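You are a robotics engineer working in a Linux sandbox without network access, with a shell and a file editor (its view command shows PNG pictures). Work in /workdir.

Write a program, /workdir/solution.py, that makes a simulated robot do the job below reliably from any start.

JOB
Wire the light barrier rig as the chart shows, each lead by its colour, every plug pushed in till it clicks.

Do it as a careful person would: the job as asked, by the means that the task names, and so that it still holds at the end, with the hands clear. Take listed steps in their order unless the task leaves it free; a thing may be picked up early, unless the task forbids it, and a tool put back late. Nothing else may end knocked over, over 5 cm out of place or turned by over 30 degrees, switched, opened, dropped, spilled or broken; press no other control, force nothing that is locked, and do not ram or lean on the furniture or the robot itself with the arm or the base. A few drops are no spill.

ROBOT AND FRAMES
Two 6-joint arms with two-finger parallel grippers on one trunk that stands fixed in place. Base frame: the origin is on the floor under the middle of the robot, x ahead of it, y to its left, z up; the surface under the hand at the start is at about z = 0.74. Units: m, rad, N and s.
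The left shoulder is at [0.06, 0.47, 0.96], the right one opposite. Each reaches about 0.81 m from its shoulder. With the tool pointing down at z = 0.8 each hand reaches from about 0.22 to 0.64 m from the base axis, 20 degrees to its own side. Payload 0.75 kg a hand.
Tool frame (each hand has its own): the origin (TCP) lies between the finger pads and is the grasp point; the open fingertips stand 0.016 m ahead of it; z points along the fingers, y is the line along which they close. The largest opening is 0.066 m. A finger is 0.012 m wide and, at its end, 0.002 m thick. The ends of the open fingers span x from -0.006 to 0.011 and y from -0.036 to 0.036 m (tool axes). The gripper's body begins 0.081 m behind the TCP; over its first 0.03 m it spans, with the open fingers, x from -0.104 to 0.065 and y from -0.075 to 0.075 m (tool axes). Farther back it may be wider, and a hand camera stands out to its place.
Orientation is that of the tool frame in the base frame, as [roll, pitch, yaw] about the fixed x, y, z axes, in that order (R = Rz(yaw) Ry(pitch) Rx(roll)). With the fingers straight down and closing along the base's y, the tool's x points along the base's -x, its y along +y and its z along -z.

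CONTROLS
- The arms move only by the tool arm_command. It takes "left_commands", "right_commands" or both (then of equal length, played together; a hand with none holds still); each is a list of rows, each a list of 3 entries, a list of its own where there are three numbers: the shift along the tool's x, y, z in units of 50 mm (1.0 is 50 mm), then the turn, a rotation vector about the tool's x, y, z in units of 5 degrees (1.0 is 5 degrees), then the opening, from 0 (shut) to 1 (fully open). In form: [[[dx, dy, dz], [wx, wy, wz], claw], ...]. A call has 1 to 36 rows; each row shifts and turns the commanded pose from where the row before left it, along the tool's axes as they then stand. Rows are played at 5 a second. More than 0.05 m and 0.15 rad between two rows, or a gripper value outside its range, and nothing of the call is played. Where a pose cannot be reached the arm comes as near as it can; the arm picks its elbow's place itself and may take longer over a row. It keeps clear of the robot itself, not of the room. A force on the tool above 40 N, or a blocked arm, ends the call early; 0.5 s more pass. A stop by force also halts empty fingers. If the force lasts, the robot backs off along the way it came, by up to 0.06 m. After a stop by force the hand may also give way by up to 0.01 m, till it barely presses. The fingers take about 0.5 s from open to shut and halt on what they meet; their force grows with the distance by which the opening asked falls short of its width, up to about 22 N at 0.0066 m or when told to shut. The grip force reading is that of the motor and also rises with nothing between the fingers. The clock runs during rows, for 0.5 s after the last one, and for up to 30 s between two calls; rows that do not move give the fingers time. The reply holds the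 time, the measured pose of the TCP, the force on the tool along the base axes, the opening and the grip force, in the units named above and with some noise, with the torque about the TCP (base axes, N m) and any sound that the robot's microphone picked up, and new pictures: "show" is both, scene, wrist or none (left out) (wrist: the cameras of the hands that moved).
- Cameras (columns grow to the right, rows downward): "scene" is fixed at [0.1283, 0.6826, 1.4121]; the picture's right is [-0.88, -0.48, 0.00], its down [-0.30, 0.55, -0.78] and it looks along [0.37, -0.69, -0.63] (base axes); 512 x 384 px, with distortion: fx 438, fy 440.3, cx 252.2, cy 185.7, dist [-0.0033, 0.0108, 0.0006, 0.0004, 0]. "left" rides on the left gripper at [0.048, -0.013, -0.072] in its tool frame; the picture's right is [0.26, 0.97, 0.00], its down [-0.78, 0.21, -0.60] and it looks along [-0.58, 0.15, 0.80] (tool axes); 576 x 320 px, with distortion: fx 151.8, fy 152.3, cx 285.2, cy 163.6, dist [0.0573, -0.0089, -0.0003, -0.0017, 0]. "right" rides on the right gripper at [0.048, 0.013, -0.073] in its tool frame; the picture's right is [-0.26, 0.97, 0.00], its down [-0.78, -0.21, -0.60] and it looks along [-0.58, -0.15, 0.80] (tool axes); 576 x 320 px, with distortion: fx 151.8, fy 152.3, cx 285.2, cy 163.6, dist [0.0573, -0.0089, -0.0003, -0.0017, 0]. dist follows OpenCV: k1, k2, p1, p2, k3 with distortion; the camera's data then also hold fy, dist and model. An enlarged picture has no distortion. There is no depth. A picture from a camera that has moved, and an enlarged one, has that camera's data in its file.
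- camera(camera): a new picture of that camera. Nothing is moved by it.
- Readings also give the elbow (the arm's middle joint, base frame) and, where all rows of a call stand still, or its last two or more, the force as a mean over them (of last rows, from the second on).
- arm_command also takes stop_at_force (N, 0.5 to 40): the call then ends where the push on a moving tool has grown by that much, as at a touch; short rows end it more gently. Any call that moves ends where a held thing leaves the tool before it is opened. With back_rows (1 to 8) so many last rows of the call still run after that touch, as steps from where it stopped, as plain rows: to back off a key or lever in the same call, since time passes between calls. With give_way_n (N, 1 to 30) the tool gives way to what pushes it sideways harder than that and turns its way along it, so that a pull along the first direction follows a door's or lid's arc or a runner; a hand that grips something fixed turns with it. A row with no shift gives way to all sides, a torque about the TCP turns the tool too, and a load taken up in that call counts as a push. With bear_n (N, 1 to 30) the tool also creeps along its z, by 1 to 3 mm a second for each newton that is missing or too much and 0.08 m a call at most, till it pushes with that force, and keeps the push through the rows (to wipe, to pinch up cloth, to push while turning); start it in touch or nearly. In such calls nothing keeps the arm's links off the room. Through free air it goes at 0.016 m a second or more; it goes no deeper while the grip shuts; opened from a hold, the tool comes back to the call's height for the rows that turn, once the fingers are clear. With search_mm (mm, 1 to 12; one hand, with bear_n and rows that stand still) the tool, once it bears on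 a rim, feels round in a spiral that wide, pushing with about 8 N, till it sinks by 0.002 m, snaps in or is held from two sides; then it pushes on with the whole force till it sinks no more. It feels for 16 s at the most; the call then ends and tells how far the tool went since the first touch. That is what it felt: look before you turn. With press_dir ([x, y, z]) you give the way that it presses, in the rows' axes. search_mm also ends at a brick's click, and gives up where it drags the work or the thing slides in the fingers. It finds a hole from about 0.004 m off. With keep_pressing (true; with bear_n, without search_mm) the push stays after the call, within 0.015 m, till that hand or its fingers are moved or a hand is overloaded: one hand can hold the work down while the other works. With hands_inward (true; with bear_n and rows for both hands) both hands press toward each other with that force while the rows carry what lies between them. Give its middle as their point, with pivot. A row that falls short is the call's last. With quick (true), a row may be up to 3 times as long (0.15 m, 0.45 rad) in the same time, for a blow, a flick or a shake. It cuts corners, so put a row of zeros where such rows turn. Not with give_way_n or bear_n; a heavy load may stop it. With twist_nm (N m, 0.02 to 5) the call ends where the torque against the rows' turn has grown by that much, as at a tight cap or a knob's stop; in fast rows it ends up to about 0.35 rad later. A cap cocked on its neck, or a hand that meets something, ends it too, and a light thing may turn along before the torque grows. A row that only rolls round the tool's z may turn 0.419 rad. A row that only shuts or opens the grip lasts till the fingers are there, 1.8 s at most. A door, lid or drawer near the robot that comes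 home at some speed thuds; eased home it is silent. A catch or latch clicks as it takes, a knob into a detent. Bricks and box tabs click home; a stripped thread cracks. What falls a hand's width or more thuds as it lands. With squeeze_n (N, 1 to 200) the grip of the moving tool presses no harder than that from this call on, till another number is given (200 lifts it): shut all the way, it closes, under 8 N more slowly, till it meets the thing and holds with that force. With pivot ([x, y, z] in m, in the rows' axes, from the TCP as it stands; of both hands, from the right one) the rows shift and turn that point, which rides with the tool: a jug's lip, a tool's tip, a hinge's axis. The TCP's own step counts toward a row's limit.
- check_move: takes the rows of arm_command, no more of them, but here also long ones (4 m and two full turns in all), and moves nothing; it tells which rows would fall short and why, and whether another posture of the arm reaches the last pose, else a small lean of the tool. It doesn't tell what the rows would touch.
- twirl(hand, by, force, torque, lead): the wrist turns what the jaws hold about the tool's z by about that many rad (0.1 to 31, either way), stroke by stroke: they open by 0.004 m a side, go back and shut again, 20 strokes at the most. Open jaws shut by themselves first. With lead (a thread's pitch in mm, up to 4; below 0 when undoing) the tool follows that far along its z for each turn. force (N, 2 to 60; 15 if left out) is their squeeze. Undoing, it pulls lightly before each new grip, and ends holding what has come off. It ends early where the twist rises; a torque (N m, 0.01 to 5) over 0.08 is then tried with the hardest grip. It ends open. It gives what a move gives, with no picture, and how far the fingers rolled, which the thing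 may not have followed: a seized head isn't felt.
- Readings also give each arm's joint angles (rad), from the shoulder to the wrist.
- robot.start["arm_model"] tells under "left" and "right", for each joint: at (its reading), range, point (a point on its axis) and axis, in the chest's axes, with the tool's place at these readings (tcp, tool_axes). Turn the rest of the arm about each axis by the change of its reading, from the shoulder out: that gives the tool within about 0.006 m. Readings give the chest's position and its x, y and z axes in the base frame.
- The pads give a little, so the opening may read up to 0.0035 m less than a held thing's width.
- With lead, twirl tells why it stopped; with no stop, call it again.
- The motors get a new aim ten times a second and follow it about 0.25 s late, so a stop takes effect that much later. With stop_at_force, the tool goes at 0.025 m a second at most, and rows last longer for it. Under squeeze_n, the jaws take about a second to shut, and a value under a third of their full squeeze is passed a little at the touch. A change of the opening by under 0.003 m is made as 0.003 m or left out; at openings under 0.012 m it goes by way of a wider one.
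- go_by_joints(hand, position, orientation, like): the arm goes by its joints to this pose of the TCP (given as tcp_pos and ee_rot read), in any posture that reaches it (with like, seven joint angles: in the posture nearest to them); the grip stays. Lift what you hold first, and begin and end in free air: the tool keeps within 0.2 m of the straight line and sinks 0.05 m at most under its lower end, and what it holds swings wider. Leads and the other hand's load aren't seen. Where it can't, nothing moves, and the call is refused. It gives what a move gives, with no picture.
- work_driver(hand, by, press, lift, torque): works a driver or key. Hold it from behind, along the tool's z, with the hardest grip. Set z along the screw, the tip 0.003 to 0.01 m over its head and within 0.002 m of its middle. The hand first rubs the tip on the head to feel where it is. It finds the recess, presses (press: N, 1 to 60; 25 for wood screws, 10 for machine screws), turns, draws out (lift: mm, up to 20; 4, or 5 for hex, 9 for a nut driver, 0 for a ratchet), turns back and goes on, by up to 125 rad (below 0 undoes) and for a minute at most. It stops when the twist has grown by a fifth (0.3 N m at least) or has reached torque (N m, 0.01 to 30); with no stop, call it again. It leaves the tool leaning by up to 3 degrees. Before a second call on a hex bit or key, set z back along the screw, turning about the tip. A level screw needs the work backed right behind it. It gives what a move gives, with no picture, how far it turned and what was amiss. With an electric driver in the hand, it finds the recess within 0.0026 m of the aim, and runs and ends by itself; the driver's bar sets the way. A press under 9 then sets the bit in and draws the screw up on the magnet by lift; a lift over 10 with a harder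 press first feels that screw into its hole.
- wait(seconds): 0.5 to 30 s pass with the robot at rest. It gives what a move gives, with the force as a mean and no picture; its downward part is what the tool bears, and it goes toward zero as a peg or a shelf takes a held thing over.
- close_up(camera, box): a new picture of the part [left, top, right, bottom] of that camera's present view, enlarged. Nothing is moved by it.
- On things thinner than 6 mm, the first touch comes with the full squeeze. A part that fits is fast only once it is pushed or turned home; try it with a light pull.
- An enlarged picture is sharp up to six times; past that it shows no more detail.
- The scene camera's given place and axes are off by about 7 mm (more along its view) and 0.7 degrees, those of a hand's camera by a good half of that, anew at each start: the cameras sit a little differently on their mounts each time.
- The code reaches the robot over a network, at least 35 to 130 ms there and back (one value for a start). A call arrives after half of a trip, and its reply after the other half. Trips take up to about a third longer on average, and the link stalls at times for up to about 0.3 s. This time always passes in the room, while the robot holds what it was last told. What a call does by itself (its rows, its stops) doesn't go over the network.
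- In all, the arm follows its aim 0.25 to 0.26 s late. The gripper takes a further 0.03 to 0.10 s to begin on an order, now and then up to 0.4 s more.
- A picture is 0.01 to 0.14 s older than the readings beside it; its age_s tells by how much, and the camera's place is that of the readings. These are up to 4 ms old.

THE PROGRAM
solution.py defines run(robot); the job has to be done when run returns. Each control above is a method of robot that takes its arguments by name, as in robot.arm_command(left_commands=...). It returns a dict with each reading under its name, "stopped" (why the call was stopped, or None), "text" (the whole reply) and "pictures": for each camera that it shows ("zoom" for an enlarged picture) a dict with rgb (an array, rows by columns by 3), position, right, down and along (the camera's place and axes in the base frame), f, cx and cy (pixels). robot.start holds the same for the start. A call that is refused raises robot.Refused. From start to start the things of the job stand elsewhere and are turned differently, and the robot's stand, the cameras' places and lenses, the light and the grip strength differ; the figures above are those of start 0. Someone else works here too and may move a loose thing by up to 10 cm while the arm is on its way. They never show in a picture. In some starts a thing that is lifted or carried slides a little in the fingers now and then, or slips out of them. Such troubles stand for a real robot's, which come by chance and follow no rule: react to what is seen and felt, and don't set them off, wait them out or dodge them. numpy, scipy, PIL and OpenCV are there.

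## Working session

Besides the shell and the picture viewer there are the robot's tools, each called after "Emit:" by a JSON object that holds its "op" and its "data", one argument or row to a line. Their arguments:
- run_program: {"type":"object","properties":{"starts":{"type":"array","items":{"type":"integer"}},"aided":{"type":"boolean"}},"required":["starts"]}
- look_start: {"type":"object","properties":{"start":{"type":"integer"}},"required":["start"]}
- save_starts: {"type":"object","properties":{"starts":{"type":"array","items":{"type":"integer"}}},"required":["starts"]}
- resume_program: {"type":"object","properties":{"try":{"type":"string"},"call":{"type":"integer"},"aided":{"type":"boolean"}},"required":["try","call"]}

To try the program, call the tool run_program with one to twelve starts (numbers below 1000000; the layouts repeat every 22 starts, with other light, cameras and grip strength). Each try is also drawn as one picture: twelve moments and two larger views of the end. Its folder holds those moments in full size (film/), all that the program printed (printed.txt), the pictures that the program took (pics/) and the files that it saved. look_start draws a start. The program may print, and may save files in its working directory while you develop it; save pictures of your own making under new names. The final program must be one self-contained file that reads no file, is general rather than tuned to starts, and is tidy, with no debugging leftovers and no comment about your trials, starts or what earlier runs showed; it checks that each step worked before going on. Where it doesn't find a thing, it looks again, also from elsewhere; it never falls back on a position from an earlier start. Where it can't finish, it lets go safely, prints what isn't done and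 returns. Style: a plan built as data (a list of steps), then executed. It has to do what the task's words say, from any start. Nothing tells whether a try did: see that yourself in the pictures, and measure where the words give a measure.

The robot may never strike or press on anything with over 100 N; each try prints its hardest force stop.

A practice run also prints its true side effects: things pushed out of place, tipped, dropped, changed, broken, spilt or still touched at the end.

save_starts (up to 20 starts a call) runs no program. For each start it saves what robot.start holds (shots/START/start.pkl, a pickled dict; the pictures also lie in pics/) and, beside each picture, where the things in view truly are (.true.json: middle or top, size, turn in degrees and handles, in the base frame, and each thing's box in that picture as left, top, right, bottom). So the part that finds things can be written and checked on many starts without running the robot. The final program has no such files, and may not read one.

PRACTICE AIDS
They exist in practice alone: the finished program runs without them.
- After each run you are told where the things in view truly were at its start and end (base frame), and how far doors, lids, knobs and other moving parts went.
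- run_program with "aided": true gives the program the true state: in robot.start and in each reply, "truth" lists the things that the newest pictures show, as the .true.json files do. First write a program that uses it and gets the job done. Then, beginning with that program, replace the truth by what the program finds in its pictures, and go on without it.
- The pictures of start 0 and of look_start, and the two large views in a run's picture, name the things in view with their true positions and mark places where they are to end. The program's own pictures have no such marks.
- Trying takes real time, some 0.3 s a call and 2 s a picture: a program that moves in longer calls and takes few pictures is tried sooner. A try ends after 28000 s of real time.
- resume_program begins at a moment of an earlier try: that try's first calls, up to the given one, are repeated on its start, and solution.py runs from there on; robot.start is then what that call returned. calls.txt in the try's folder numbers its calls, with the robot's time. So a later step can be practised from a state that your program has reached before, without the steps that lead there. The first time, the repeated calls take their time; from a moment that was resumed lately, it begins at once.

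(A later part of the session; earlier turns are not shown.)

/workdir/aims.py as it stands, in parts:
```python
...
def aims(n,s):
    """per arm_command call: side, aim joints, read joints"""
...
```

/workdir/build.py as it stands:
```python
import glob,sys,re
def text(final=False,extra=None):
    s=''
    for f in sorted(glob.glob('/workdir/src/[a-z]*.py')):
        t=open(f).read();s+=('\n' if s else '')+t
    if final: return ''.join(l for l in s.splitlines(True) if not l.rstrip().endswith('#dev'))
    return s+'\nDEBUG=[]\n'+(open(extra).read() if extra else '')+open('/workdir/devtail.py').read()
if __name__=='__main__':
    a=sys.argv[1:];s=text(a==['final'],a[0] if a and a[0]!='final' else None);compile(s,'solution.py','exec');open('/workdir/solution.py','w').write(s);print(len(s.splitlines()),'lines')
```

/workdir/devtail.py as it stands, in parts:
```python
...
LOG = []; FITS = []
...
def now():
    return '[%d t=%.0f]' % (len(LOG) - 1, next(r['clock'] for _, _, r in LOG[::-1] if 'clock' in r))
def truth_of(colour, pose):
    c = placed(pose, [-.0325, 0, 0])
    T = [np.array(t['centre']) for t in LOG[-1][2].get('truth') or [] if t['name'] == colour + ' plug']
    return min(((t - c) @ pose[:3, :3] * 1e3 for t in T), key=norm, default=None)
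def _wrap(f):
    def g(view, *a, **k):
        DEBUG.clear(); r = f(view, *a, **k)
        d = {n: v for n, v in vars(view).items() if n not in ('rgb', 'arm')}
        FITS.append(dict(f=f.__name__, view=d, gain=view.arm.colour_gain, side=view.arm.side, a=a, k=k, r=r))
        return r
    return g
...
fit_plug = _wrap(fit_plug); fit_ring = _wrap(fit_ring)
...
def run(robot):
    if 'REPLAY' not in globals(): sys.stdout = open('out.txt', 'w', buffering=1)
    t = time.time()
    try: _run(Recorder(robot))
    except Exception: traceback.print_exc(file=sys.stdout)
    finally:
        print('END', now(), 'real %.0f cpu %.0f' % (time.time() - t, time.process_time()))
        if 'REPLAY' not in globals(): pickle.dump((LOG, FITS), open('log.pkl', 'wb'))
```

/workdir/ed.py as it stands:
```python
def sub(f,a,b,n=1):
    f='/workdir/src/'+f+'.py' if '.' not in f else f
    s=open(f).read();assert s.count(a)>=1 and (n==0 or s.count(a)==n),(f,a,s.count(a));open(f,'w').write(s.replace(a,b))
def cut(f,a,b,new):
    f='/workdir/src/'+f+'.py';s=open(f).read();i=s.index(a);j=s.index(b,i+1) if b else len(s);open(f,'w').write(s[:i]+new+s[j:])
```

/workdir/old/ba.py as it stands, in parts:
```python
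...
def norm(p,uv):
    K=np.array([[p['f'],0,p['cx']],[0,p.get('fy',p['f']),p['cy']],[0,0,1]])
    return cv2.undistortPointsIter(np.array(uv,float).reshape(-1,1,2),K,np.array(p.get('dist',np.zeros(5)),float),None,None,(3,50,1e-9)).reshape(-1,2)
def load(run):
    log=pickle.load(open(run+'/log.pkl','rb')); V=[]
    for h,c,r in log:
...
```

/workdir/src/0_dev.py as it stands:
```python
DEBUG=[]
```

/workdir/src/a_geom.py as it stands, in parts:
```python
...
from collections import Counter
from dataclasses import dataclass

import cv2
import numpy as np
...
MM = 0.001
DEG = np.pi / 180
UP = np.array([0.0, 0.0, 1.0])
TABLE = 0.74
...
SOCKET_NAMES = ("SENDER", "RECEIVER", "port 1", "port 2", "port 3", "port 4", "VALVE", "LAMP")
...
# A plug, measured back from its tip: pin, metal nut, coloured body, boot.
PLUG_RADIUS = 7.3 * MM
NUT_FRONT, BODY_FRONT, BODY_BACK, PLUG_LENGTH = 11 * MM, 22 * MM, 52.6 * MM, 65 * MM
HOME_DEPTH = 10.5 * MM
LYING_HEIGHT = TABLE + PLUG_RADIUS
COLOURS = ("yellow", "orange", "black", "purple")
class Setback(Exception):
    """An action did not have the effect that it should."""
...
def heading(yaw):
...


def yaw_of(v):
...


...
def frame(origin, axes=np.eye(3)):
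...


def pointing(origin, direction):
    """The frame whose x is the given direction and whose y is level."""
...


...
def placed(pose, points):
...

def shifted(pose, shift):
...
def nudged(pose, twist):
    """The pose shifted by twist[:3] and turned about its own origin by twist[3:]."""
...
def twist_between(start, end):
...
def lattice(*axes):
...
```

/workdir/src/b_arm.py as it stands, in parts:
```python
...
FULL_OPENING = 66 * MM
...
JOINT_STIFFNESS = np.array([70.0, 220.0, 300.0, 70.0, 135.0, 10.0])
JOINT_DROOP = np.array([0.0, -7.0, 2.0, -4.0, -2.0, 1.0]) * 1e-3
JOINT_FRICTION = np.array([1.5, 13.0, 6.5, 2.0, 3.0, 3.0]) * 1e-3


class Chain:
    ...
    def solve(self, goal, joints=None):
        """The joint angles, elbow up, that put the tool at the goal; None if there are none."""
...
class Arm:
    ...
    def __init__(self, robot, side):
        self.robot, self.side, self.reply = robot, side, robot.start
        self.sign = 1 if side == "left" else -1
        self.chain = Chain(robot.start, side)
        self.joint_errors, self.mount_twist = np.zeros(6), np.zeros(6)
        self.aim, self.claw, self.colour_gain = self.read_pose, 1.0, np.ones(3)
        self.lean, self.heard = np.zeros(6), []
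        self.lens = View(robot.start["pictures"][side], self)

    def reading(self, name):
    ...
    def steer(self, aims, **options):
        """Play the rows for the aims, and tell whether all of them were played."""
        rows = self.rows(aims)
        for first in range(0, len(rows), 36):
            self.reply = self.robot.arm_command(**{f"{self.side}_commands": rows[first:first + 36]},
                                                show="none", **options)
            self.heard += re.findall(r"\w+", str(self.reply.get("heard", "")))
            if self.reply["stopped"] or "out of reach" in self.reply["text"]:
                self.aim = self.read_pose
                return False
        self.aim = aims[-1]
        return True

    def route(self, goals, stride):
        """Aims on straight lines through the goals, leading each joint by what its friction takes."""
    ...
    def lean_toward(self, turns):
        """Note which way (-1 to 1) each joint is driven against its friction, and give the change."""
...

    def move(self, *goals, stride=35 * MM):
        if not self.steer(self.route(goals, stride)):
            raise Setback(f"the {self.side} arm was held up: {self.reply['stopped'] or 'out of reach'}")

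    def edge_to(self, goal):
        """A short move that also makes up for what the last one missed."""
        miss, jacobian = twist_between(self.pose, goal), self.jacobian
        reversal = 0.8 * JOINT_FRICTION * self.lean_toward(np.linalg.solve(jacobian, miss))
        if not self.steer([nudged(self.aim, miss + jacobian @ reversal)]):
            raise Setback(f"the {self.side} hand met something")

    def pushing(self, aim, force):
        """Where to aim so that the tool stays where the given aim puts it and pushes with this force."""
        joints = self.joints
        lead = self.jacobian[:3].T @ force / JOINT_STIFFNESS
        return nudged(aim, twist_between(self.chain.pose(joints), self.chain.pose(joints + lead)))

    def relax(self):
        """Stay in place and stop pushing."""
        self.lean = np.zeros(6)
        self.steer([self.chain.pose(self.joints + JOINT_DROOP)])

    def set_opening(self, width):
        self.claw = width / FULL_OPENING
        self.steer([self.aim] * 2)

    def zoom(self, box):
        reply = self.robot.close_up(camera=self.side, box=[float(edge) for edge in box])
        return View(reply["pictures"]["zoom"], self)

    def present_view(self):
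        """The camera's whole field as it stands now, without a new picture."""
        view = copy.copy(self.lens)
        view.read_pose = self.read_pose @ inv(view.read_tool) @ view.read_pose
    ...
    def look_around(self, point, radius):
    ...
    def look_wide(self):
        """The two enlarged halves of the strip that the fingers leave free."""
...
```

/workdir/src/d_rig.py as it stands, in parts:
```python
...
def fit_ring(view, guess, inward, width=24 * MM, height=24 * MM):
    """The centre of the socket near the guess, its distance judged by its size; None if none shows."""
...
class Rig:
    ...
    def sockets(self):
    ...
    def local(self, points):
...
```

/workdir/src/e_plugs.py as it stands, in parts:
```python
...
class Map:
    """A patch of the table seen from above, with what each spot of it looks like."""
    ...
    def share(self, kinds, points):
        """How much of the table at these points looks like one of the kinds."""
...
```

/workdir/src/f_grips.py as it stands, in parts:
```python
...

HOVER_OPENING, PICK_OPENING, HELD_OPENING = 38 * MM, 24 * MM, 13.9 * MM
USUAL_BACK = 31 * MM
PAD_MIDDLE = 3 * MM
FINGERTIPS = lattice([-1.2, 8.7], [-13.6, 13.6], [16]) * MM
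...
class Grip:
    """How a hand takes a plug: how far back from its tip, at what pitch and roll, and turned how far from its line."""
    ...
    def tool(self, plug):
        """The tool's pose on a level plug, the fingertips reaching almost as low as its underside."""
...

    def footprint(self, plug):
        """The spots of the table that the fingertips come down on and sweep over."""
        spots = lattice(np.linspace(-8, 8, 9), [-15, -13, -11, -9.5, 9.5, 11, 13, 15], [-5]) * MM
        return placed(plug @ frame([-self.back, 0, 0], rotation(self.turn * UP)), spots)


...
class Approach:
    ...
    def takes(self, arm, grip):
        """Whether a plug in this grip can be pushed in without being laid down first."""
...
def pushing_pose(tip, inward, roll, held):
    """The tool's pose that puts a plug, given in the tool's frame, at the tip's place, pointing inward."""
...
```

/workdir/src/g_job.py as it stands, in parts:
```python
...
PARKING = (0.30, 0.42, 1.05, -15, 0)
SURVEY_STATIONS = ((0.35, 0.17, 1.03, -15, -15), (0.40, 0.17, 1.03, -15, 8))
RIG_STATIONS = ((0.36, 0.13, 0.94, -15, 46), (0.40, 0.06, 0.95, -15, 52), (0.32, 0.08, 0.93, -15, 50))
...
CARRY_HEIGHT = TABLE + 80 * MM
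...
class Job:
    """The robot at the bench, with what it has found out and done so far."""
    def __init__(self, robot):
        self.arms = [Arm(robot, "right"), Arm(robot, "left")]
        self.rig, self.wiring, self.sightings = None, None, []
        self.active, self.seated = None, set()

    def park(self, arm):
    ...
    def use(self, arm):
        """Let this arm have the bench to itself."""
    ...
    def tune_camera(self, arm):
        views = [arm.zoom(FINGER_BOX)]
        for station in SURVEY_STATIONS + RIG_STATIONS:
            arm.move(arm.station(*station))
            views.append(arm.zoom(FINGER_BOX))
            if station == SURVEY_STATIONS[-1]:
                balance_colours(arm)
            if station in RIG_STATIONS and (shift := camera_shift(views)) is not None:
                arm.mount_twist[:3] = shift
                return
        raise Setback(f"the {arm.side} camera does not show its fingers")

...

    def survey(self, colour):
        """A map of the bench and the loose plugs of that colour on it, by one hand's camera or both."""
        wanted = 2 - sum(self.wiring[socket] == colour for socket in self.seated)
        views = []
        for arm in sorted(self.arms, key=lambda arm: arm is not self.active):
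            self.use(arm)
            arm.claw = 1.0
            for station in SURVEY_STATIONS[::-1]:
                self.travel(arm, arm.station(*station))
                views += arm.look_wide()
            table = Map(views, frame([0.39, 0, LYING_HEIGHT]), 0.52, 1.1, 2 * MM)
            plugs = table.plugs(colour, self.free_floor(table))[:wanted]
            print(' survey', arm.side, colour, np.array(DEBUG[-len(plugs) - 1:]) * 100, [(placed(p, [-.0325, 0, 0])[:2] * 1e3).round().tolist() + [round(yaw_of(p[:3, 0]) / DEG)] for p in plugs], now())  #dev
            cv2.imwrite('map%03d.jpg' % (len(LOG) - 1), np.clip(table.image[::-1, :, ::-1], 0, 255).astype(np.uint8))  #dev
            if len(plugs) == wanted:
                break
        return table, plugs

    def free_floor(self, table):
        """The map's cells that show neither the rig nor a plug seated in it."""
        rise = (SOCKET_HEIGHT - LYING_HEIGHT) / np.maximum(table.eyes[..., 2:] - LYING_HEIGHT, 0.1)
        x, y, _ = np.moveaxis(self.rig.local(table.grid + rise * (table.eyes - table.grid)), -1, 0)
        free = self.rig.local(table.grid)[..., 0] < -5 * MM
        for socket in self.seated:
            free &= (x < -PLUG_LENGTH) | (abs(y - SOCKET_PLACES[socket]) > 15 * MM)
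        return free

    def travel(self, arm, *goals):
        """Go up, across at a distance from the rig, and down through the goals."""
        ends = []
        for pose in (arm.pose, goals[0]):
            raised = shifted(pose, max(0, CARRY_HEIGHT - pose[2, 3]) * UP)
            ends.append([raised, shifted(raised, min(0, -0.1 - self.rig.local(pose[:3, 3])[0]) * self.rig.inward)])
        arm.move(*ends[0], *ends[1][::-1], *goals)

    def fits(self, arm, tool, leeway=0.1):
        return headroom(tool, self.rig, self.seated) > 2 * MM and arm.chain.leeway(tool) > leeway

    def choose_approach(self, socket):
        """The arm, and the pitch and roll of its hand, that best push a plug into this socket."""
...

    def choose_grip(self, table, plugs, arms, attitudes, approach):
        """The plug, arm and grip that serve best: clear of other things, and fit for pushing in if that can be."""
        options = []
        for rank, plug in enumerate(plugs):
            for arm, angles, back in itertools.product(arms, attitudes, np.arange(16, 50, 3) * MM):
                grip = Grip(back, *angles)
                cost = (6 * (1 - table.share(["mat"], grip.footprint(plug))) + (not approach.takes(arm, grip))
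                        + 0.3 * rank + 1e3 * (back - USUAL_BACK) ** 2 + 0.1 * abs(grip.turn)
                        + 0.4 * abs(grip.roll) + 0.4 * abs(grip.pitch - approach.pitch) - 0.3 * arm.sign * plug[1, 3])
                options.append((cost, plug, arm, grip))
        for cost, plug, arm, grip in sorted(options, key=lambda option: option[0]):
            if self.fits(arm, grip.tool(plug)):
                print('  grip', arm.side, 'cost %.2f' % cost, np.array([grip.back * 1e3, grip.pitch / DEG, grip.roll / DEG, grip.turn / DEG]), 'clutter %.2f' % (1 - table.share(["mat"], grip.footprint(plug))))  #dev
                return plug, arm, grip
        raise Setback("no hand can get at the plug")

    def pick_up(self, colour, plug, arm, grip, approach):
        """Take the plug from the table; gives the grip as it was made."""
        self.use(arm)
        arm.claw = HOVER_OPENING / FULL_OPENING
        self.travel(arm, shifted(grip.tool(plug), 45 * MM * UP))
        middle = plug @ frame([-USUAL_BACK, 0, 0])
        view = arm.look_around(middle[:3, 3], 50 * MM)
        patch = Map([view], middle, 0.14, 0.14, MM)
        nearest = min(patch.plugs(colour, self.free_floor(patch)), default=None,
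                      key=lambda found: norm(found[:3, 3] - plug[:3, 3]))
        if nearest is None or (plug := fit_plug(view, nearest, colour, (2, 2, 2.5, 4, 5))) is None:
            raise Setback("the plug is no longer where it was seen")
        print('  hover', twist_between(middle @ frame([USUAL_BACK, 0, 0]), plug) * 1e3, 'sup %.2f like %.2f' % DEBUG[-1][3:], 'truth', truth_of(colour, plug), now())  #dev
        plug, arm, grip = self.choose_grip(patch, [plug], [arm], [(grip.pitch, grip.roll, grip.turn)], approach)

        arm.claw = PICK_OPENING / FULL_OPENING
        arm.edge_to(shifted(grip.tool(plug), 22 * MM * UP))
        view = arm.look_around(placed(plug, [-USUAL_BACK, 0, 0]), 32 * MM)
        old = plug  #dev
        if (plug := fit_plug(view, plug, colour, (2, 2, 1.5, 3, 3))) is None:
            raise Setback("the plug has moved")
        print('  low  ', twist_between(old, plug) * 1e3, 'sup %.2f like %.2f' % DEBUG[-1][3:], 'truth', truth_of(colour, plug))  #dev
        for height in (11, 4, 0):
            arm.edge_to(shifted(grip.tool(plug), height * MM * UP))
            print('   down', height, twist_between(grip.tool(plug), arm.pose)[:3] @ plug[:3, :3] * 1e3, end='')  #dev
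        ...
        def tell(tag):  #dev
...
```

```bash
cd /workdir && cp -r src old/src_ctx3 && cat > e1.py <<'E'
from ed import *
sub('a_geom','PLUG_RADIUS = 7.3 * MM','PLUG_RADIUS = 7.5 * MM')
sub('a_geom','11 * MM, 22 * MM, 52.6 * MM','10.75 * MM, 22 * MM, 53.4 * MM')
sub('a_geom','from dataclasses import dataclass\n','from dataclasses import dataclass\nfrom typing import Callable\n')
sub('b_arm','''        self.aim, self.claw, self.colour_gain = self.read_pose, 1.0, np.ones(3)
        self.lean, self.heard = np.zeros(6), []
''','''        self.aim, self.goal, self.claw = self.read_pose, self.pose, 1.0
        self.lean, self.heard, self.colour_gain = np.zeros(6), [], np.ones(3)
''')
sub('b_arm','''        """Play the rows for the aims, and tell whether all of them were played."""
''','')
sub('b_arm','''                self.aim = self.read_pose
                return False
        self.aim = aims[-1]
        return True
''','''                self.aim, self.goal = self.read_pose, self.pose
                raise Setback(self.reply["stopped"] or f"the {self.side} hand fell short")
        self.aim = aims[-1]
''')
cut('b_arm','    def move(','    def set_opening','''    def move(self, *goals, stride=35 * MM):
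        self.steer(self.route(goals, stride))
        self.goal = goals[-1]

    def edge_to(self, goal, gain=0.5):
        """A short move that also makes up for a share of what the last one missed."""
        step = twist_between(self.goal, goal) + gain * twist_between(self.pose, self.goal)
        reversal = 0.8 * JOINT_FRICTION * self.lean_toward(np.linalg.solve(self.jacobian, step))
        self.steer([nudged(self.aim, step + self.jacobian @ reversal)])
        self.goal = goal

    def press(self, direction, forces, moving):
        """Add each of the forces in turn to the present push, following what gives way with the moving joints.

        The other joints only bear their load, so their friction stays out of the force reading.
        """
        aim, start, joints, jacobian = self.aim, self.pose[:3, 3], self.joints, self.jacobian
        turns = np.zeros(6)
        turns[moving] = np.linalg.solve(jacobian[:len(moving), moving], np.r_[direction, 0, 0, 0][:len(moving)])
        reversal, self.lean = JOINT_FRICTION * (np.sign(turns) - self.lean), np.sign(turns)
        for force in forces:
            advance = (self.pose[:3, 3] - start) @ direction
            lead = reversal + advance * turns + force * direction @ jacobian[:3] / JOINT_STIFFNESS
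            self.steer([nudged(aim, twist_between(self.chain.pose(joints), self.chain.pose(joints + lead)))])
            yield force

    def relax(self):
        """Stay in place and stop pushing."""
        self.lean = np.zeros(6)
        self.steer([self.chain.pose(self.joints + JOINT_DROOP)])
        self.goal = self.pose

''')
sub('b_arm','JOINT_FRICTION = np.array([1.5, 13.0, 6.5, 2.0, 3.0, 3.0]) * 1e-3\n','JOINT_FRICTION = np.array([1.5, 13.0, 6.5, 2.0, 3.0, 3.0]) * 1e-3\nALL_JOINTS, STIFF_ELBOW = [0, 1, 2, 3, 4, 5], [0, 1, 4]\n')

sub('f_grips','HOVER_OPENING, PICK_OPENING, HELD_OPENING = 38 * MM, 24 * MM, 13.9 * MM\nUSUAL_BACK = 31 * MM\n','HOVER_OPENING, PICK_OPENING = 38 * MM, 24 * MM\nUSUAL_BACK = 31 * MM\nGRIP_PLACES = np.r_[16:47:3, 72, 78, 84] * MM\n')
sub('f_grips','''    def footprint(''','''    def fits_opening(self, opening):
        """Whether the fingers have closed as far as they should on the plug, or on the cable behind it."""
        return 12 * MM < opening < 15.5 * MM if self.back < PLUG_LENGTH else 1 * MM < opening < 9 * MM

    def footprint(''')

sub('g_job','SURVEY_STATIONS = ((0.35, 0.17, 1.03, -15, -15), (0.40, 0.17, 1.03, -15, 8))','SURVEY_STATIONS = ((0.34, 0.15, 1.03, -15, -19), (0.38, 0.15, 1.03, -15, 3), (0.42, 0.15, 1.04, -15, 24))')
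sub('g_job','''        self.active, self.seated = None, set()
''','''        self.active, self.grip, self.table = None, None, None
        self.seated, self.tried, self.letdowns = set(), set(), []
''')
sub('g_job','if station == SURVEY_STATIONS[-1]:','if station == SURVEY_STATIONS[1]:')
cut('g_job','    def survey(','    def free_floor','''    def survey(self, colour, thorough):
        """Map the bench, by one hand's camera or both, and give the loose plugs of that colour on it."""
        wanted = 2 - sum(self.wiring[socket] == colour for socket in self.seated)
        views = []
        for arm in sorted(self.arms, key=lambda arm: arm is not self.active):
            self.use(arm)
            arm.claw = 1.0
            for station in SURVEY_STATIONS[::-1]:
                self.travel(arm, arm.station(*station))
                views += arm.look_wide()
            self.table = Map(views, frame([0.39, 0, LYING_HEIGHT]), 0.56, 1.1, 2 * MM)
            plugs = self.table.plugs(colour, self.free_floor(self.table))
            print(' survey', arm.side, colour, np.array(DEBUG[-len(plugs) - 1:]) * 100, [(placed(p, [-.0325, 0, 0])[:2] * 1e3).round().tolist() + [round(yaw_of(p[:3, 0]) / DEG)] for p in plugs], now())  #dev
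            cv2.imwrite('map%03d.jpg' % (len(LOG) - 1), np.clip(self.table.image[::-1, :, ::-1], 0, 255).astype(np.uint8))  #dev
            note_map(self, views, colour)  #dev
            if len(plugs) >= wanted and not thorough:
                break
        if not plugs:
            raise Setback(f"no loose {colour} plug shows")
        return plugs[:wanted + sum(self.letdowns_at(plug) > 0 for plug in plugs)]

    def letdowns_at(self, plug, arm=None, grip=None):
        """How many picks have failed at this place, of all or of those like the one given."""
        return sum(norm(place - plug[:3, 3]) < 15 * MM and (grip is None or (hand is arm and abs(back - grip.back) < 8 * MM))
                   for place, hand, back in self.letdowns)

''')
sub('g_job','free = self.rig.local(table.grid)[..., 0] < -5 * MM','free = self.rig.local(table.grid)[..., 0] < -5 * MM')
cut('g_job','    def travel(','    def fits','''    def travel(self, arm, *goals):
        """Go up, across at a distance from the rig, and down through the goals."""
        ends = []
        for pose in (arm.pose, goals[0]):
            raised = shifted(pose, max(0, CARRY_HEIGHT - pose[2, 3]) * UP)
            nearness = max(0, self.rig.local(pose[:3, 3])[0] + 0.1) * (pose[2, 3] < TABLE + 0.2)
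            ends.append([raised, shifted(raised, -nearness * self.rig.inward)])
        arm.move(*ends[0], *ends[1][::-1], *goals)

''')
cut('g_job','    def choose_grip(',None,'''    def choose_grip(self, table, plugs, arms, attitudes, approach):
        """The plug, arm and grip that serve best: clear of other things, and fit for pushing in if that can be."""
        options = []
        for rank, plug in enumerate(plugs):
            for arm, angles, back in itertools.product(arms, attitudes, GRIP_PLACES):
                grip = Grip(back, *angles)
                cost = (6 * (1 - table.share(["mat"], grip.footprint(plug))) + (not approach.takes(arm, grip))
                        + 0.3 * rank + min(1e3 * (back - USUAL_BACK) ** 2, 12 * back) + 0.1 * abs(grip.turn)
                        + 0.4 * abs(grip.roll) + 0.4 * abs(grip.pitch - approach.pitch) - 0.3 * arm.sign * plug[1, 3]
                        + 0.5 * self.letdowns_at(plug) + 0.8 * self.letdowns_at(plug, arm, grip))
                options.append((cost, plug, arm, grip))
        for cost, plug, arm, grip in sorted(options, key=lambda option: option[0]):
            if self.fits(arm, grip.tool(plug)):
                print('  grip', arm.side, 'cost %.2f' % cost, np.array([grip.back * 1e3, grip.pitch / DEG, grip.roll / DEG, grip.turn / DEG]), 'clutter %.2f' % (1 - table.share(["mat"], grip.footprint(plug))))  #dev
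                return plug, arm, grip
        raise Setback("no hand can get at the plug")

    def pick_up(self, colour, plug, arm, grip, approach):
        """Look at the plug from ever nearer, and take it from the table."""
        self.letdowns.append((plug[:3, 3], arm, grip.back))
        self.use(arm)
        arm.claw = HOVER_OPENING / FULL_OPENING
        self.travel(arm, shifted(grip.tool(plug), 45 * MM * UP))
        middle = plug @ frame([-USUAL_BACK, 0, 0])
        view = arm.look_around(middle[:3, 3], 50 * MM + max(0, grip.back - PLUG_LENGTH))
        patch = Map([view], middle, 0.14, 0.14, MM)
        note_map(self, [view], colour, middle)  #dev
        nearest = min(patch.plugs(colour, self.free_floor(patch)), default=None,
                      key=lambda found: norm(found[:3, 3] - plug[:3, 3]))
        if nearest is None or (plug := fit_plug(view, nearest, colour, (2, 2, 2.5, 4, 5))) is None:
            raise Setback("the plug is not where it was seen")
        print('  hover', twist_between(middle @ frame([USUAL_BACK, 0, 0]), plug) * 1e3, 'sup %.2f like %.2f' % DEBUG[-1][3:], 'truth', truth_of(colour, plug), now())  #dev
        plug, arm, grip = self.choose_grip(patch, [plug], [arm], [(grip.pitch, grip.roll, grip.turn)], approach)

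        arm.claw = PICK_OPENING / FULL_OPENING
        arm.edge_to(shifted(grip.tool(plug), 22 * MM * UP), gain=1)
        view = arm.look_around(placed(plug, [-USUAL_BACK, 0, 0]), 32 * MM)
        old = plug  #dev
        if (plug := fit_plug(view, plug, colour, (2, 2, 1.5, 3, 3))) is None:
            raise Setback("the plug has moved")
        print('  low  ', twist_between(old, plug) * 1e3, 'sup %.2f like %.2f' % DEBUG[-1][3:], 'truth', truth_of(colour, plug))  #dev
        for height in (11, 4, 0):
            arm.edge_to(shifted(grip.tool(plug), height * MM * UP), gain=0.7)
            print('   down', height, twist_between(grip.tool(plug), arm.pose)[:3] @ plug[:3, :3] * 1e3, end='')  #dev
        print()  #dev
        self.close_on(arm, grip)
        self.letdowns.pop()
        self.draw_back(arm, patch, plug)

    def close_on(self, arm, grip):
        arm.set_opening(0)
        print('  opening %.1f' % (arm.reading("opening") * 1e3), arm.reading("grasp_force"))  #dev
        if not grip.fits_opening(arm.reading("opening")):
            raise Setback("the fingers did not close on the plug alone")
        self.grip = grip

    def draw_back(self, arm, patch, plug):
        """Draw the plug out backward if a cable crosses its front, on which it would hook when lifted."""
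        front = placed(plug, lattice(np.arange(-20, 30, 2), np.arange(-8, 9, 2), [0]) * MM)
        away = shifted(arm.pose, 3 * MM * UP - 45 * MM * heading(yaw_of(plug[:3, 0])))
        print('  front %.2f' % patch.share(COLOURS, front))  #dev
        if patch.share(COLOURS, front) > 0.06 and self.fits(arm, away, 0.03):
            print('DRAW')  #dev
            arm.move(away, stride=12 * MM)

    def let_go(self):
        arm, self.grip = self.active, None
        arm.relax()
        arm.set_opening(max(PICK_OPENING, arm.reading("opening")))
        arm.move(arm.pose @ frame([0, 0, -15 * MM]), arm.pose @ frame([0, 0, -35 * MM]), stride=12 * MM)

    def lay_down(self, approach):
        """Lay the held plug on free mat, pointing at the rig, where the arm that is to push it in can take it."""
        arm, grip = self.active, self.grip
        around = lattice(np.linspace(-75, 10, 18), np.linspace(-28, 28, 15), [0]) * MM
        spots = [pointing([x, y, LYING_HEIGHT], heading(yaw * DEG)) for x, y, yaw
                 in lattice(self.rig.pose[0, 3] - np.arange(0.06, 0.22, 0.015), np.arange(-0.21, 0.22, 0.015), (-25, 0, 25))]
        spots.sort(key=lambda spot: abs(spot[1, 3] - 0.05 * approach.arm.sign) + 0.05 * abs(spot[1, 0])
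                   + 0.3 * abs(spot[0, 3] - 0.38) - 2 * self.table.share(["mat"], placed(spot, around)))
        for spot in spots:
            retake = Grip(USUAL_BACK + 10 * MM, approach.pitch).tool(spot)
            if self.fits(arm, grip.tool(spot), 0.15) and self.fits(approach.arm, retake, 0.2):
                break
        else:
            raise Setback("there is no room to lay the plug down")
        print('  lay', spot[:2, 3] * 1e3, round(yaw_of(spot[:3, 0]) / DEG), 'mat %.2f' % self.table.share(["mat"], placed(spot, around)), now())  #dev
        self.travel(arm, shifted(grip.tool(spot), 14 * MM * UP))
        for height in (6, 1.5):
            arm.edge_to(shifted(grip.tool(spot), height * MM * UP), gain=0.8)
        self.let_go()

    def fetch(self, socket, approach):
        """Get a plug for the socket into the hand that is to push it in, by way of the mat if need be."""
        colour = self.wiring[socket]
        attitudes = DEG * lattice((approach.pitch / DEG, 0, -15), (0, 8, -8, 17, -17, 26, -26), (0, 180))
        for _ in range(3):
            plugs = self.survey(colour, thorough=len(self.letdowns) > 1)
            middle = np.mean([plug[:3, 3] for plug in plugs], axis=0)
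            plugs.sort(key=lambda plug: (plug[:3, 3] - middle) @ plug[:3, 1], reverse=socket == self.wiring.index(colour))
            self.pick_up(colour, *self.choose_grip(self.table, plugs, self.arms, attitudes, approach), approach)
            if approach.takes(self.active, self.grip):
                return
            self.lay_down(approach)
        raise Setback("the plug does not come to lie where it can be gripped well")

    def line_up(self, socket, approach, held):
        """Bring the plug before the socket and look at both: gives the socket's centre and the plug's pose in the hand."""
        arm, inward, hole = approach.arm, self.rig.inward, self.rig.sockets[socket]
        eye = placed(inv(arm.pose), arm.present_view().origin)[1]
        aside = frame([0, np.sign(eye) * np.clip(1.5 * (abs(eye) - 11 * MM), 0, 14 * MM), 0])
        self.travel(arm, *(pushing_pose(hole - gap * MM * inward + 2 * MM * UP, inward, approach.roll, held) @ aside
                           for gap in (50, 38, 30)))
        view = arm.look_around(placed(arm.pose @ held, [-USUAL_BACK, 0, 0]), 30 * MM)
        plug = fit_plug(view, view.tool @ held, self.wiring[socket], (4, 0.7, 2, 5, 1.5))
        if plug is None or (plug[:3, 3] - view.tool[:3, 3]) @ plug[:3, 0] < 19 * MM:
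            raise Setback("the plug does not sit right in the fingers")
        print('  held', DEBUG[-1][2] / [MM, MM, MM, DEG, DEG], 'sup %.2f like %.2f' % DEBUG[-1][3:], 'truth', truth_of(self.wiring[socket], plug), now())  #dev
        ring = fit_ring(arm.look_around(hole, 14 * MM), hole, inward, 12 * MM, 12 * MM)
        if ring is None or norm(ring - hole) > 10 * MM:
            raise Setback("the socket does not show")
        print('  ring', (ring - hole) @ self.rig.pose[:3, :3] * 1e3, 'score %.2f unexpl %.2f blur %.1f' % DEBUG[-1])  #dev
        return ring, inv(view.tool) @ plug

    def enter(self, approach, ring, held):
        """Lead the pin into the socket under a light push, feeling about if it meets the rim; tells whether it is in."""
        arm, inward = approach.arm, self.rig.inward
        self.tell = lambda tag: print('    ', tag, *(twist_between(pushing_pose(ring, inward, approach.roll, held) @ held, arm.pose @ held).reshape(2, 3) @ self.rig.pose[:3, :3] * [[1e3], [1 / DEG]]), arm.reading('contact_force'))  #dev
        arm.edge_to(pushing_pose(ring - 22 * MM * inward, inward, approach.roll, held), gain=1)
        for aside, up in ((0, 0), (0, 1), (0, -1)):
            for reach in (-15, -9, -4, 1.5):
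                tip = ring + self.rig.pose[:3, :3] @ [reach, aside, up] * MM
                arm.edge_to(pushing_pose(tip, inward, approach.roll, held))
                self.tell('at %4.1f' % reach)  #dev
            for force in arm.press(inward, (2, 4, 6, 6), ALL_JOINTS):
                self.tell('F %2d' % force)  #dev
                if force == 6 and ((arm.pose @ held)[:3, 3] - ring) @ inward > 2 * MM:
                    return True
            print('MISS')  #dev
            arm.relax()
        return False

    def push_home(self, arm, forces):
        """Push ever harder, and tell whether the plug clicked."""
        for force in arm.press(self.rig.inward, forces, STIFF_ELBOW):
            self.tell('F %2d' % (force + 6))  #dev
            if "snap" in arm.heard:
                return True
        print('JAM')  #dev
        return False

    def connect(self, socket):
        """Get a plug of the socket's colour and push it in till it clicks."""
        if socket in self.tried:
            self.inspect(socket)
        if socket in self.seated:
            return
        approach = self.approach = self.choose_approach(socket)
        print('SOCKET', socket, self.wiring[socket], approach.arm.side, approach.pitch / DEG, approach.roll / DEG, now())  #dev
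        self.fetch(socket, approach)
        arm, held = approach.arm, self.grip.held
        for _ in range(3):
            ring, held = self.line_up(socket, approach, held)
            self.tried.add(socket)
            arm.heard.clear()
            if self.enter(approach, ring, held) and self.push_home(arm, range(2, 22, 2)):
                self.seated.add(socket)
                self.letdowns.clear()
                self.let_go()
                return
            self.draw_out(arm)
        raise Setback("the plug did not click")

    def draw_out(self, arm):
        arm.relax()
        arm.move(shifted(arm.pose, -30 * MM * self.rig.inward), stride=8 * MM)

    def inspect(self, socket):
        """Look whether the socket's plug is home, and push it home if it hangs in the socket."""
        approach, hole, inward = self.choose_approach(socket), self.rig.sockets[socket], self.rig.inward
        arm, grip = approach.arm, Grip(USUAL_BACK + 3 * MM, approach.pitch)
        self.use(arm)
        arm.claw = HOVER_OPENING / FULL_OPENING
        self.travel(arm, pushing_pose(hole, inward, approach.roll, grip.held) @ frame([0, 0, -45 * MM]))
        view = arm.look_around(hole - 22 * MM * inward, 36 * MM)
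        plug = fit_plug(view, pointing(hole + 8 * MM * inward, inward), self.wiring[socket], (3, 1.5, 1.5, 3, 2))
        print('  inspect', socket, None if plug is None else (plug[:3, 3] - hole) @ self.rig.pose[:3, :3] * 1e3, now())  #dev
        if plug is None:
            if fit_ring(view, hole, inward, 10 * MM, 10 * MM) is not None:
                print('EMPTY', socket)  #dev
                self.seated.discard(socket)
        elif (plug[:3, 3] - hole) @ inward > HOME_DEPTH - 3.5 * MM:
            self.seated.add(socket)
        else:
            print('HANGS', socket)  #dev

    def recover(self):
        """After a setback, lay down what the hand holds and lift it clear."""
        arm = self.active
        try:
            if self.grip and self.grip.fits_opening(arm.reading("opening")):
                if self.rig.local(arm.pose[:3, 3])[0] > -50 * MM:
                    self.draw_out(arm)
                self.lay_down(self.approach)
        except Setback:
            arm.move(shifted(arm.pose, (LYING_HEIGHT + 15 * MM - arm.pose[2, 3]) * UP))
        if arm.claw == 0:
            self.let_go()

    def stand_clear(self):
        for arm in sorted(self.arms, key=lambda arm: arm is not self.active):
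            self.park(arm)


# ---------------------------------------------------------------------------------- the plan

@dataclass(frozen=True)
class Step:
    """What is to be done, by which of the job's actions, and how often it may be tried."""
    purpose: str
    action: Callable
    arguments: tuple = ()
    tries: int = 3


def carry_out(job, step):
    """Try the step till it has worked, and tell whether it did."""
    reason = None
    for _ in range(step.tries):
        try:
            if reason:
                job.recover()
            step.action(*step.arguments)
            return True
        except Setback as setback:
            print('  SETBACK', setback, now())  #dev
            reason = setback
    print(f"Could not {step.purpose}: {reason}")
    return False


ORDER = (0, 3, 7, 4, 2, 1, 5, 6)


def run(robot):
    job = Job(robot)
    plan = [Step("move the hands aside", job.stand_clear)]
    plan += [Step(f"measure the rig with the {arm.side} hand", job.measure_rig, (arm,)) for arm in job.arms]
    plan += [Step("read the chart", job.read_wiring)]
    if all(carry_out(job, step) for step in plan):
        for _ in range(2):
            plan = [Step(f"plug the {job.wiring[socket]} lead into {SOCKET_NAMES[socket]}", job.connect, (socket,), 4)
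                    for socket in ORDER if socket not in job.seated]
            plan += [Step(f"check {name}", job.inspect, (socket,)) for socket, name in enumerate(SOCKET_NAMES)]
            for step in plan:
                if not carry_out(job, step):
                    carry_out(job, Step("let go", job.recover))
            if len(job.seated) == len(SOCKET_NAMES):
                break
    carry_out(job, Step("move the hands aside", job.stand_clear))
    print('SEATED', len(job.seated))  #dev
''')
sub('devtail.py','def _wrap(f):','''MAPS = []
def note_map(job, views, colour, pose=None):
    T = {(t['name'], tuple(t['centre'])) for v in views for t in LOG[v.call][2].get('truth') or [] if 'plug' in t['name']}
    MAPS.append(dict(views=[dict(view={n: x for n, x in vars(v).items() if n not in ('rgb', 'arm')}, gain=v.arm.colour_gain) for v in views],
                     colour=colour, pose=pose, rig=job.rig.pose, seated=set(job.seated), truth=T, call=len(LOG) - 1))
def _wrap(f):''')
sub('devtail.py','(LOG, FITS)','(LOG, FITS, MAPS)')
E
python e1.py && python build.py && grep -n "def truth\|truth'" devtail.py | head -3; python - <<'E'
import pickle
L=pickle.load(open('/workdir/runs/019_start1/log.pkl','rb'))[0]
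print([ (i,l[2].keys()) for i,l in enumerate(L) if l[0]=='close_up'][0])
for i in (87,88,105,106,285,286,303,304): print(i,L[i][2].get('stopped'),L[i][2].get('heard'),L[i][2]['left_tcp_pos'],L[i][2]['left_opening'],L[i][2]['left_grasp_force'])
E
```

```text
1283 lines
21:def truth_of(colour, pose):
23:    T = [np.array(t['centre']) for t in LOG[-1][2].get('truth') or [] if t['name'] == colour + ' plug']
27:    T = {(t['name'], tuple(t['centre'])) for v in views for t in LOG[v.call][2].get('truth') or [] if 'plug' in t['name']}
(3, dict_keys(['stopped', 'text', '2.48 times; it has an f, cx and cy of its own', 'truth', 'pictures']))
87 None None [0.3244, 0.1812, 0.7612] 0.0133 33.5
88 stopped in row 13 (left hand): the held thing left the tool; the commanded pose is now the measured one None [0.377, 0.2563, 0.8235] 0.0 25.5
105 None None [0.3684, 0.236, 0.7619] 0.0136 33.1
106 stopped in row 5 (left hand): the held thing left the tool; the commanded pose is now the measured one None [0.3711, 0.2377, 0.8205] 0.0 25.5
285 None None [0.3606, 0.1629, 0.7633] 0.0136 32.6
286 stopped in row 5 (left hand): the held thing left the tool; the commanded pose is now the measured one None [0.3711, 0.1406, 0.8208] 0.0 26.0
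303 None None [0.3852, 0.1647, 0.7622] 0.0136 33.2
304 stopped in row 5 (left hand): the held thing left the tool; the commanded pose is now the measured one None [0.3876, 0.1509, 0.8216] 0.0 26.1
```

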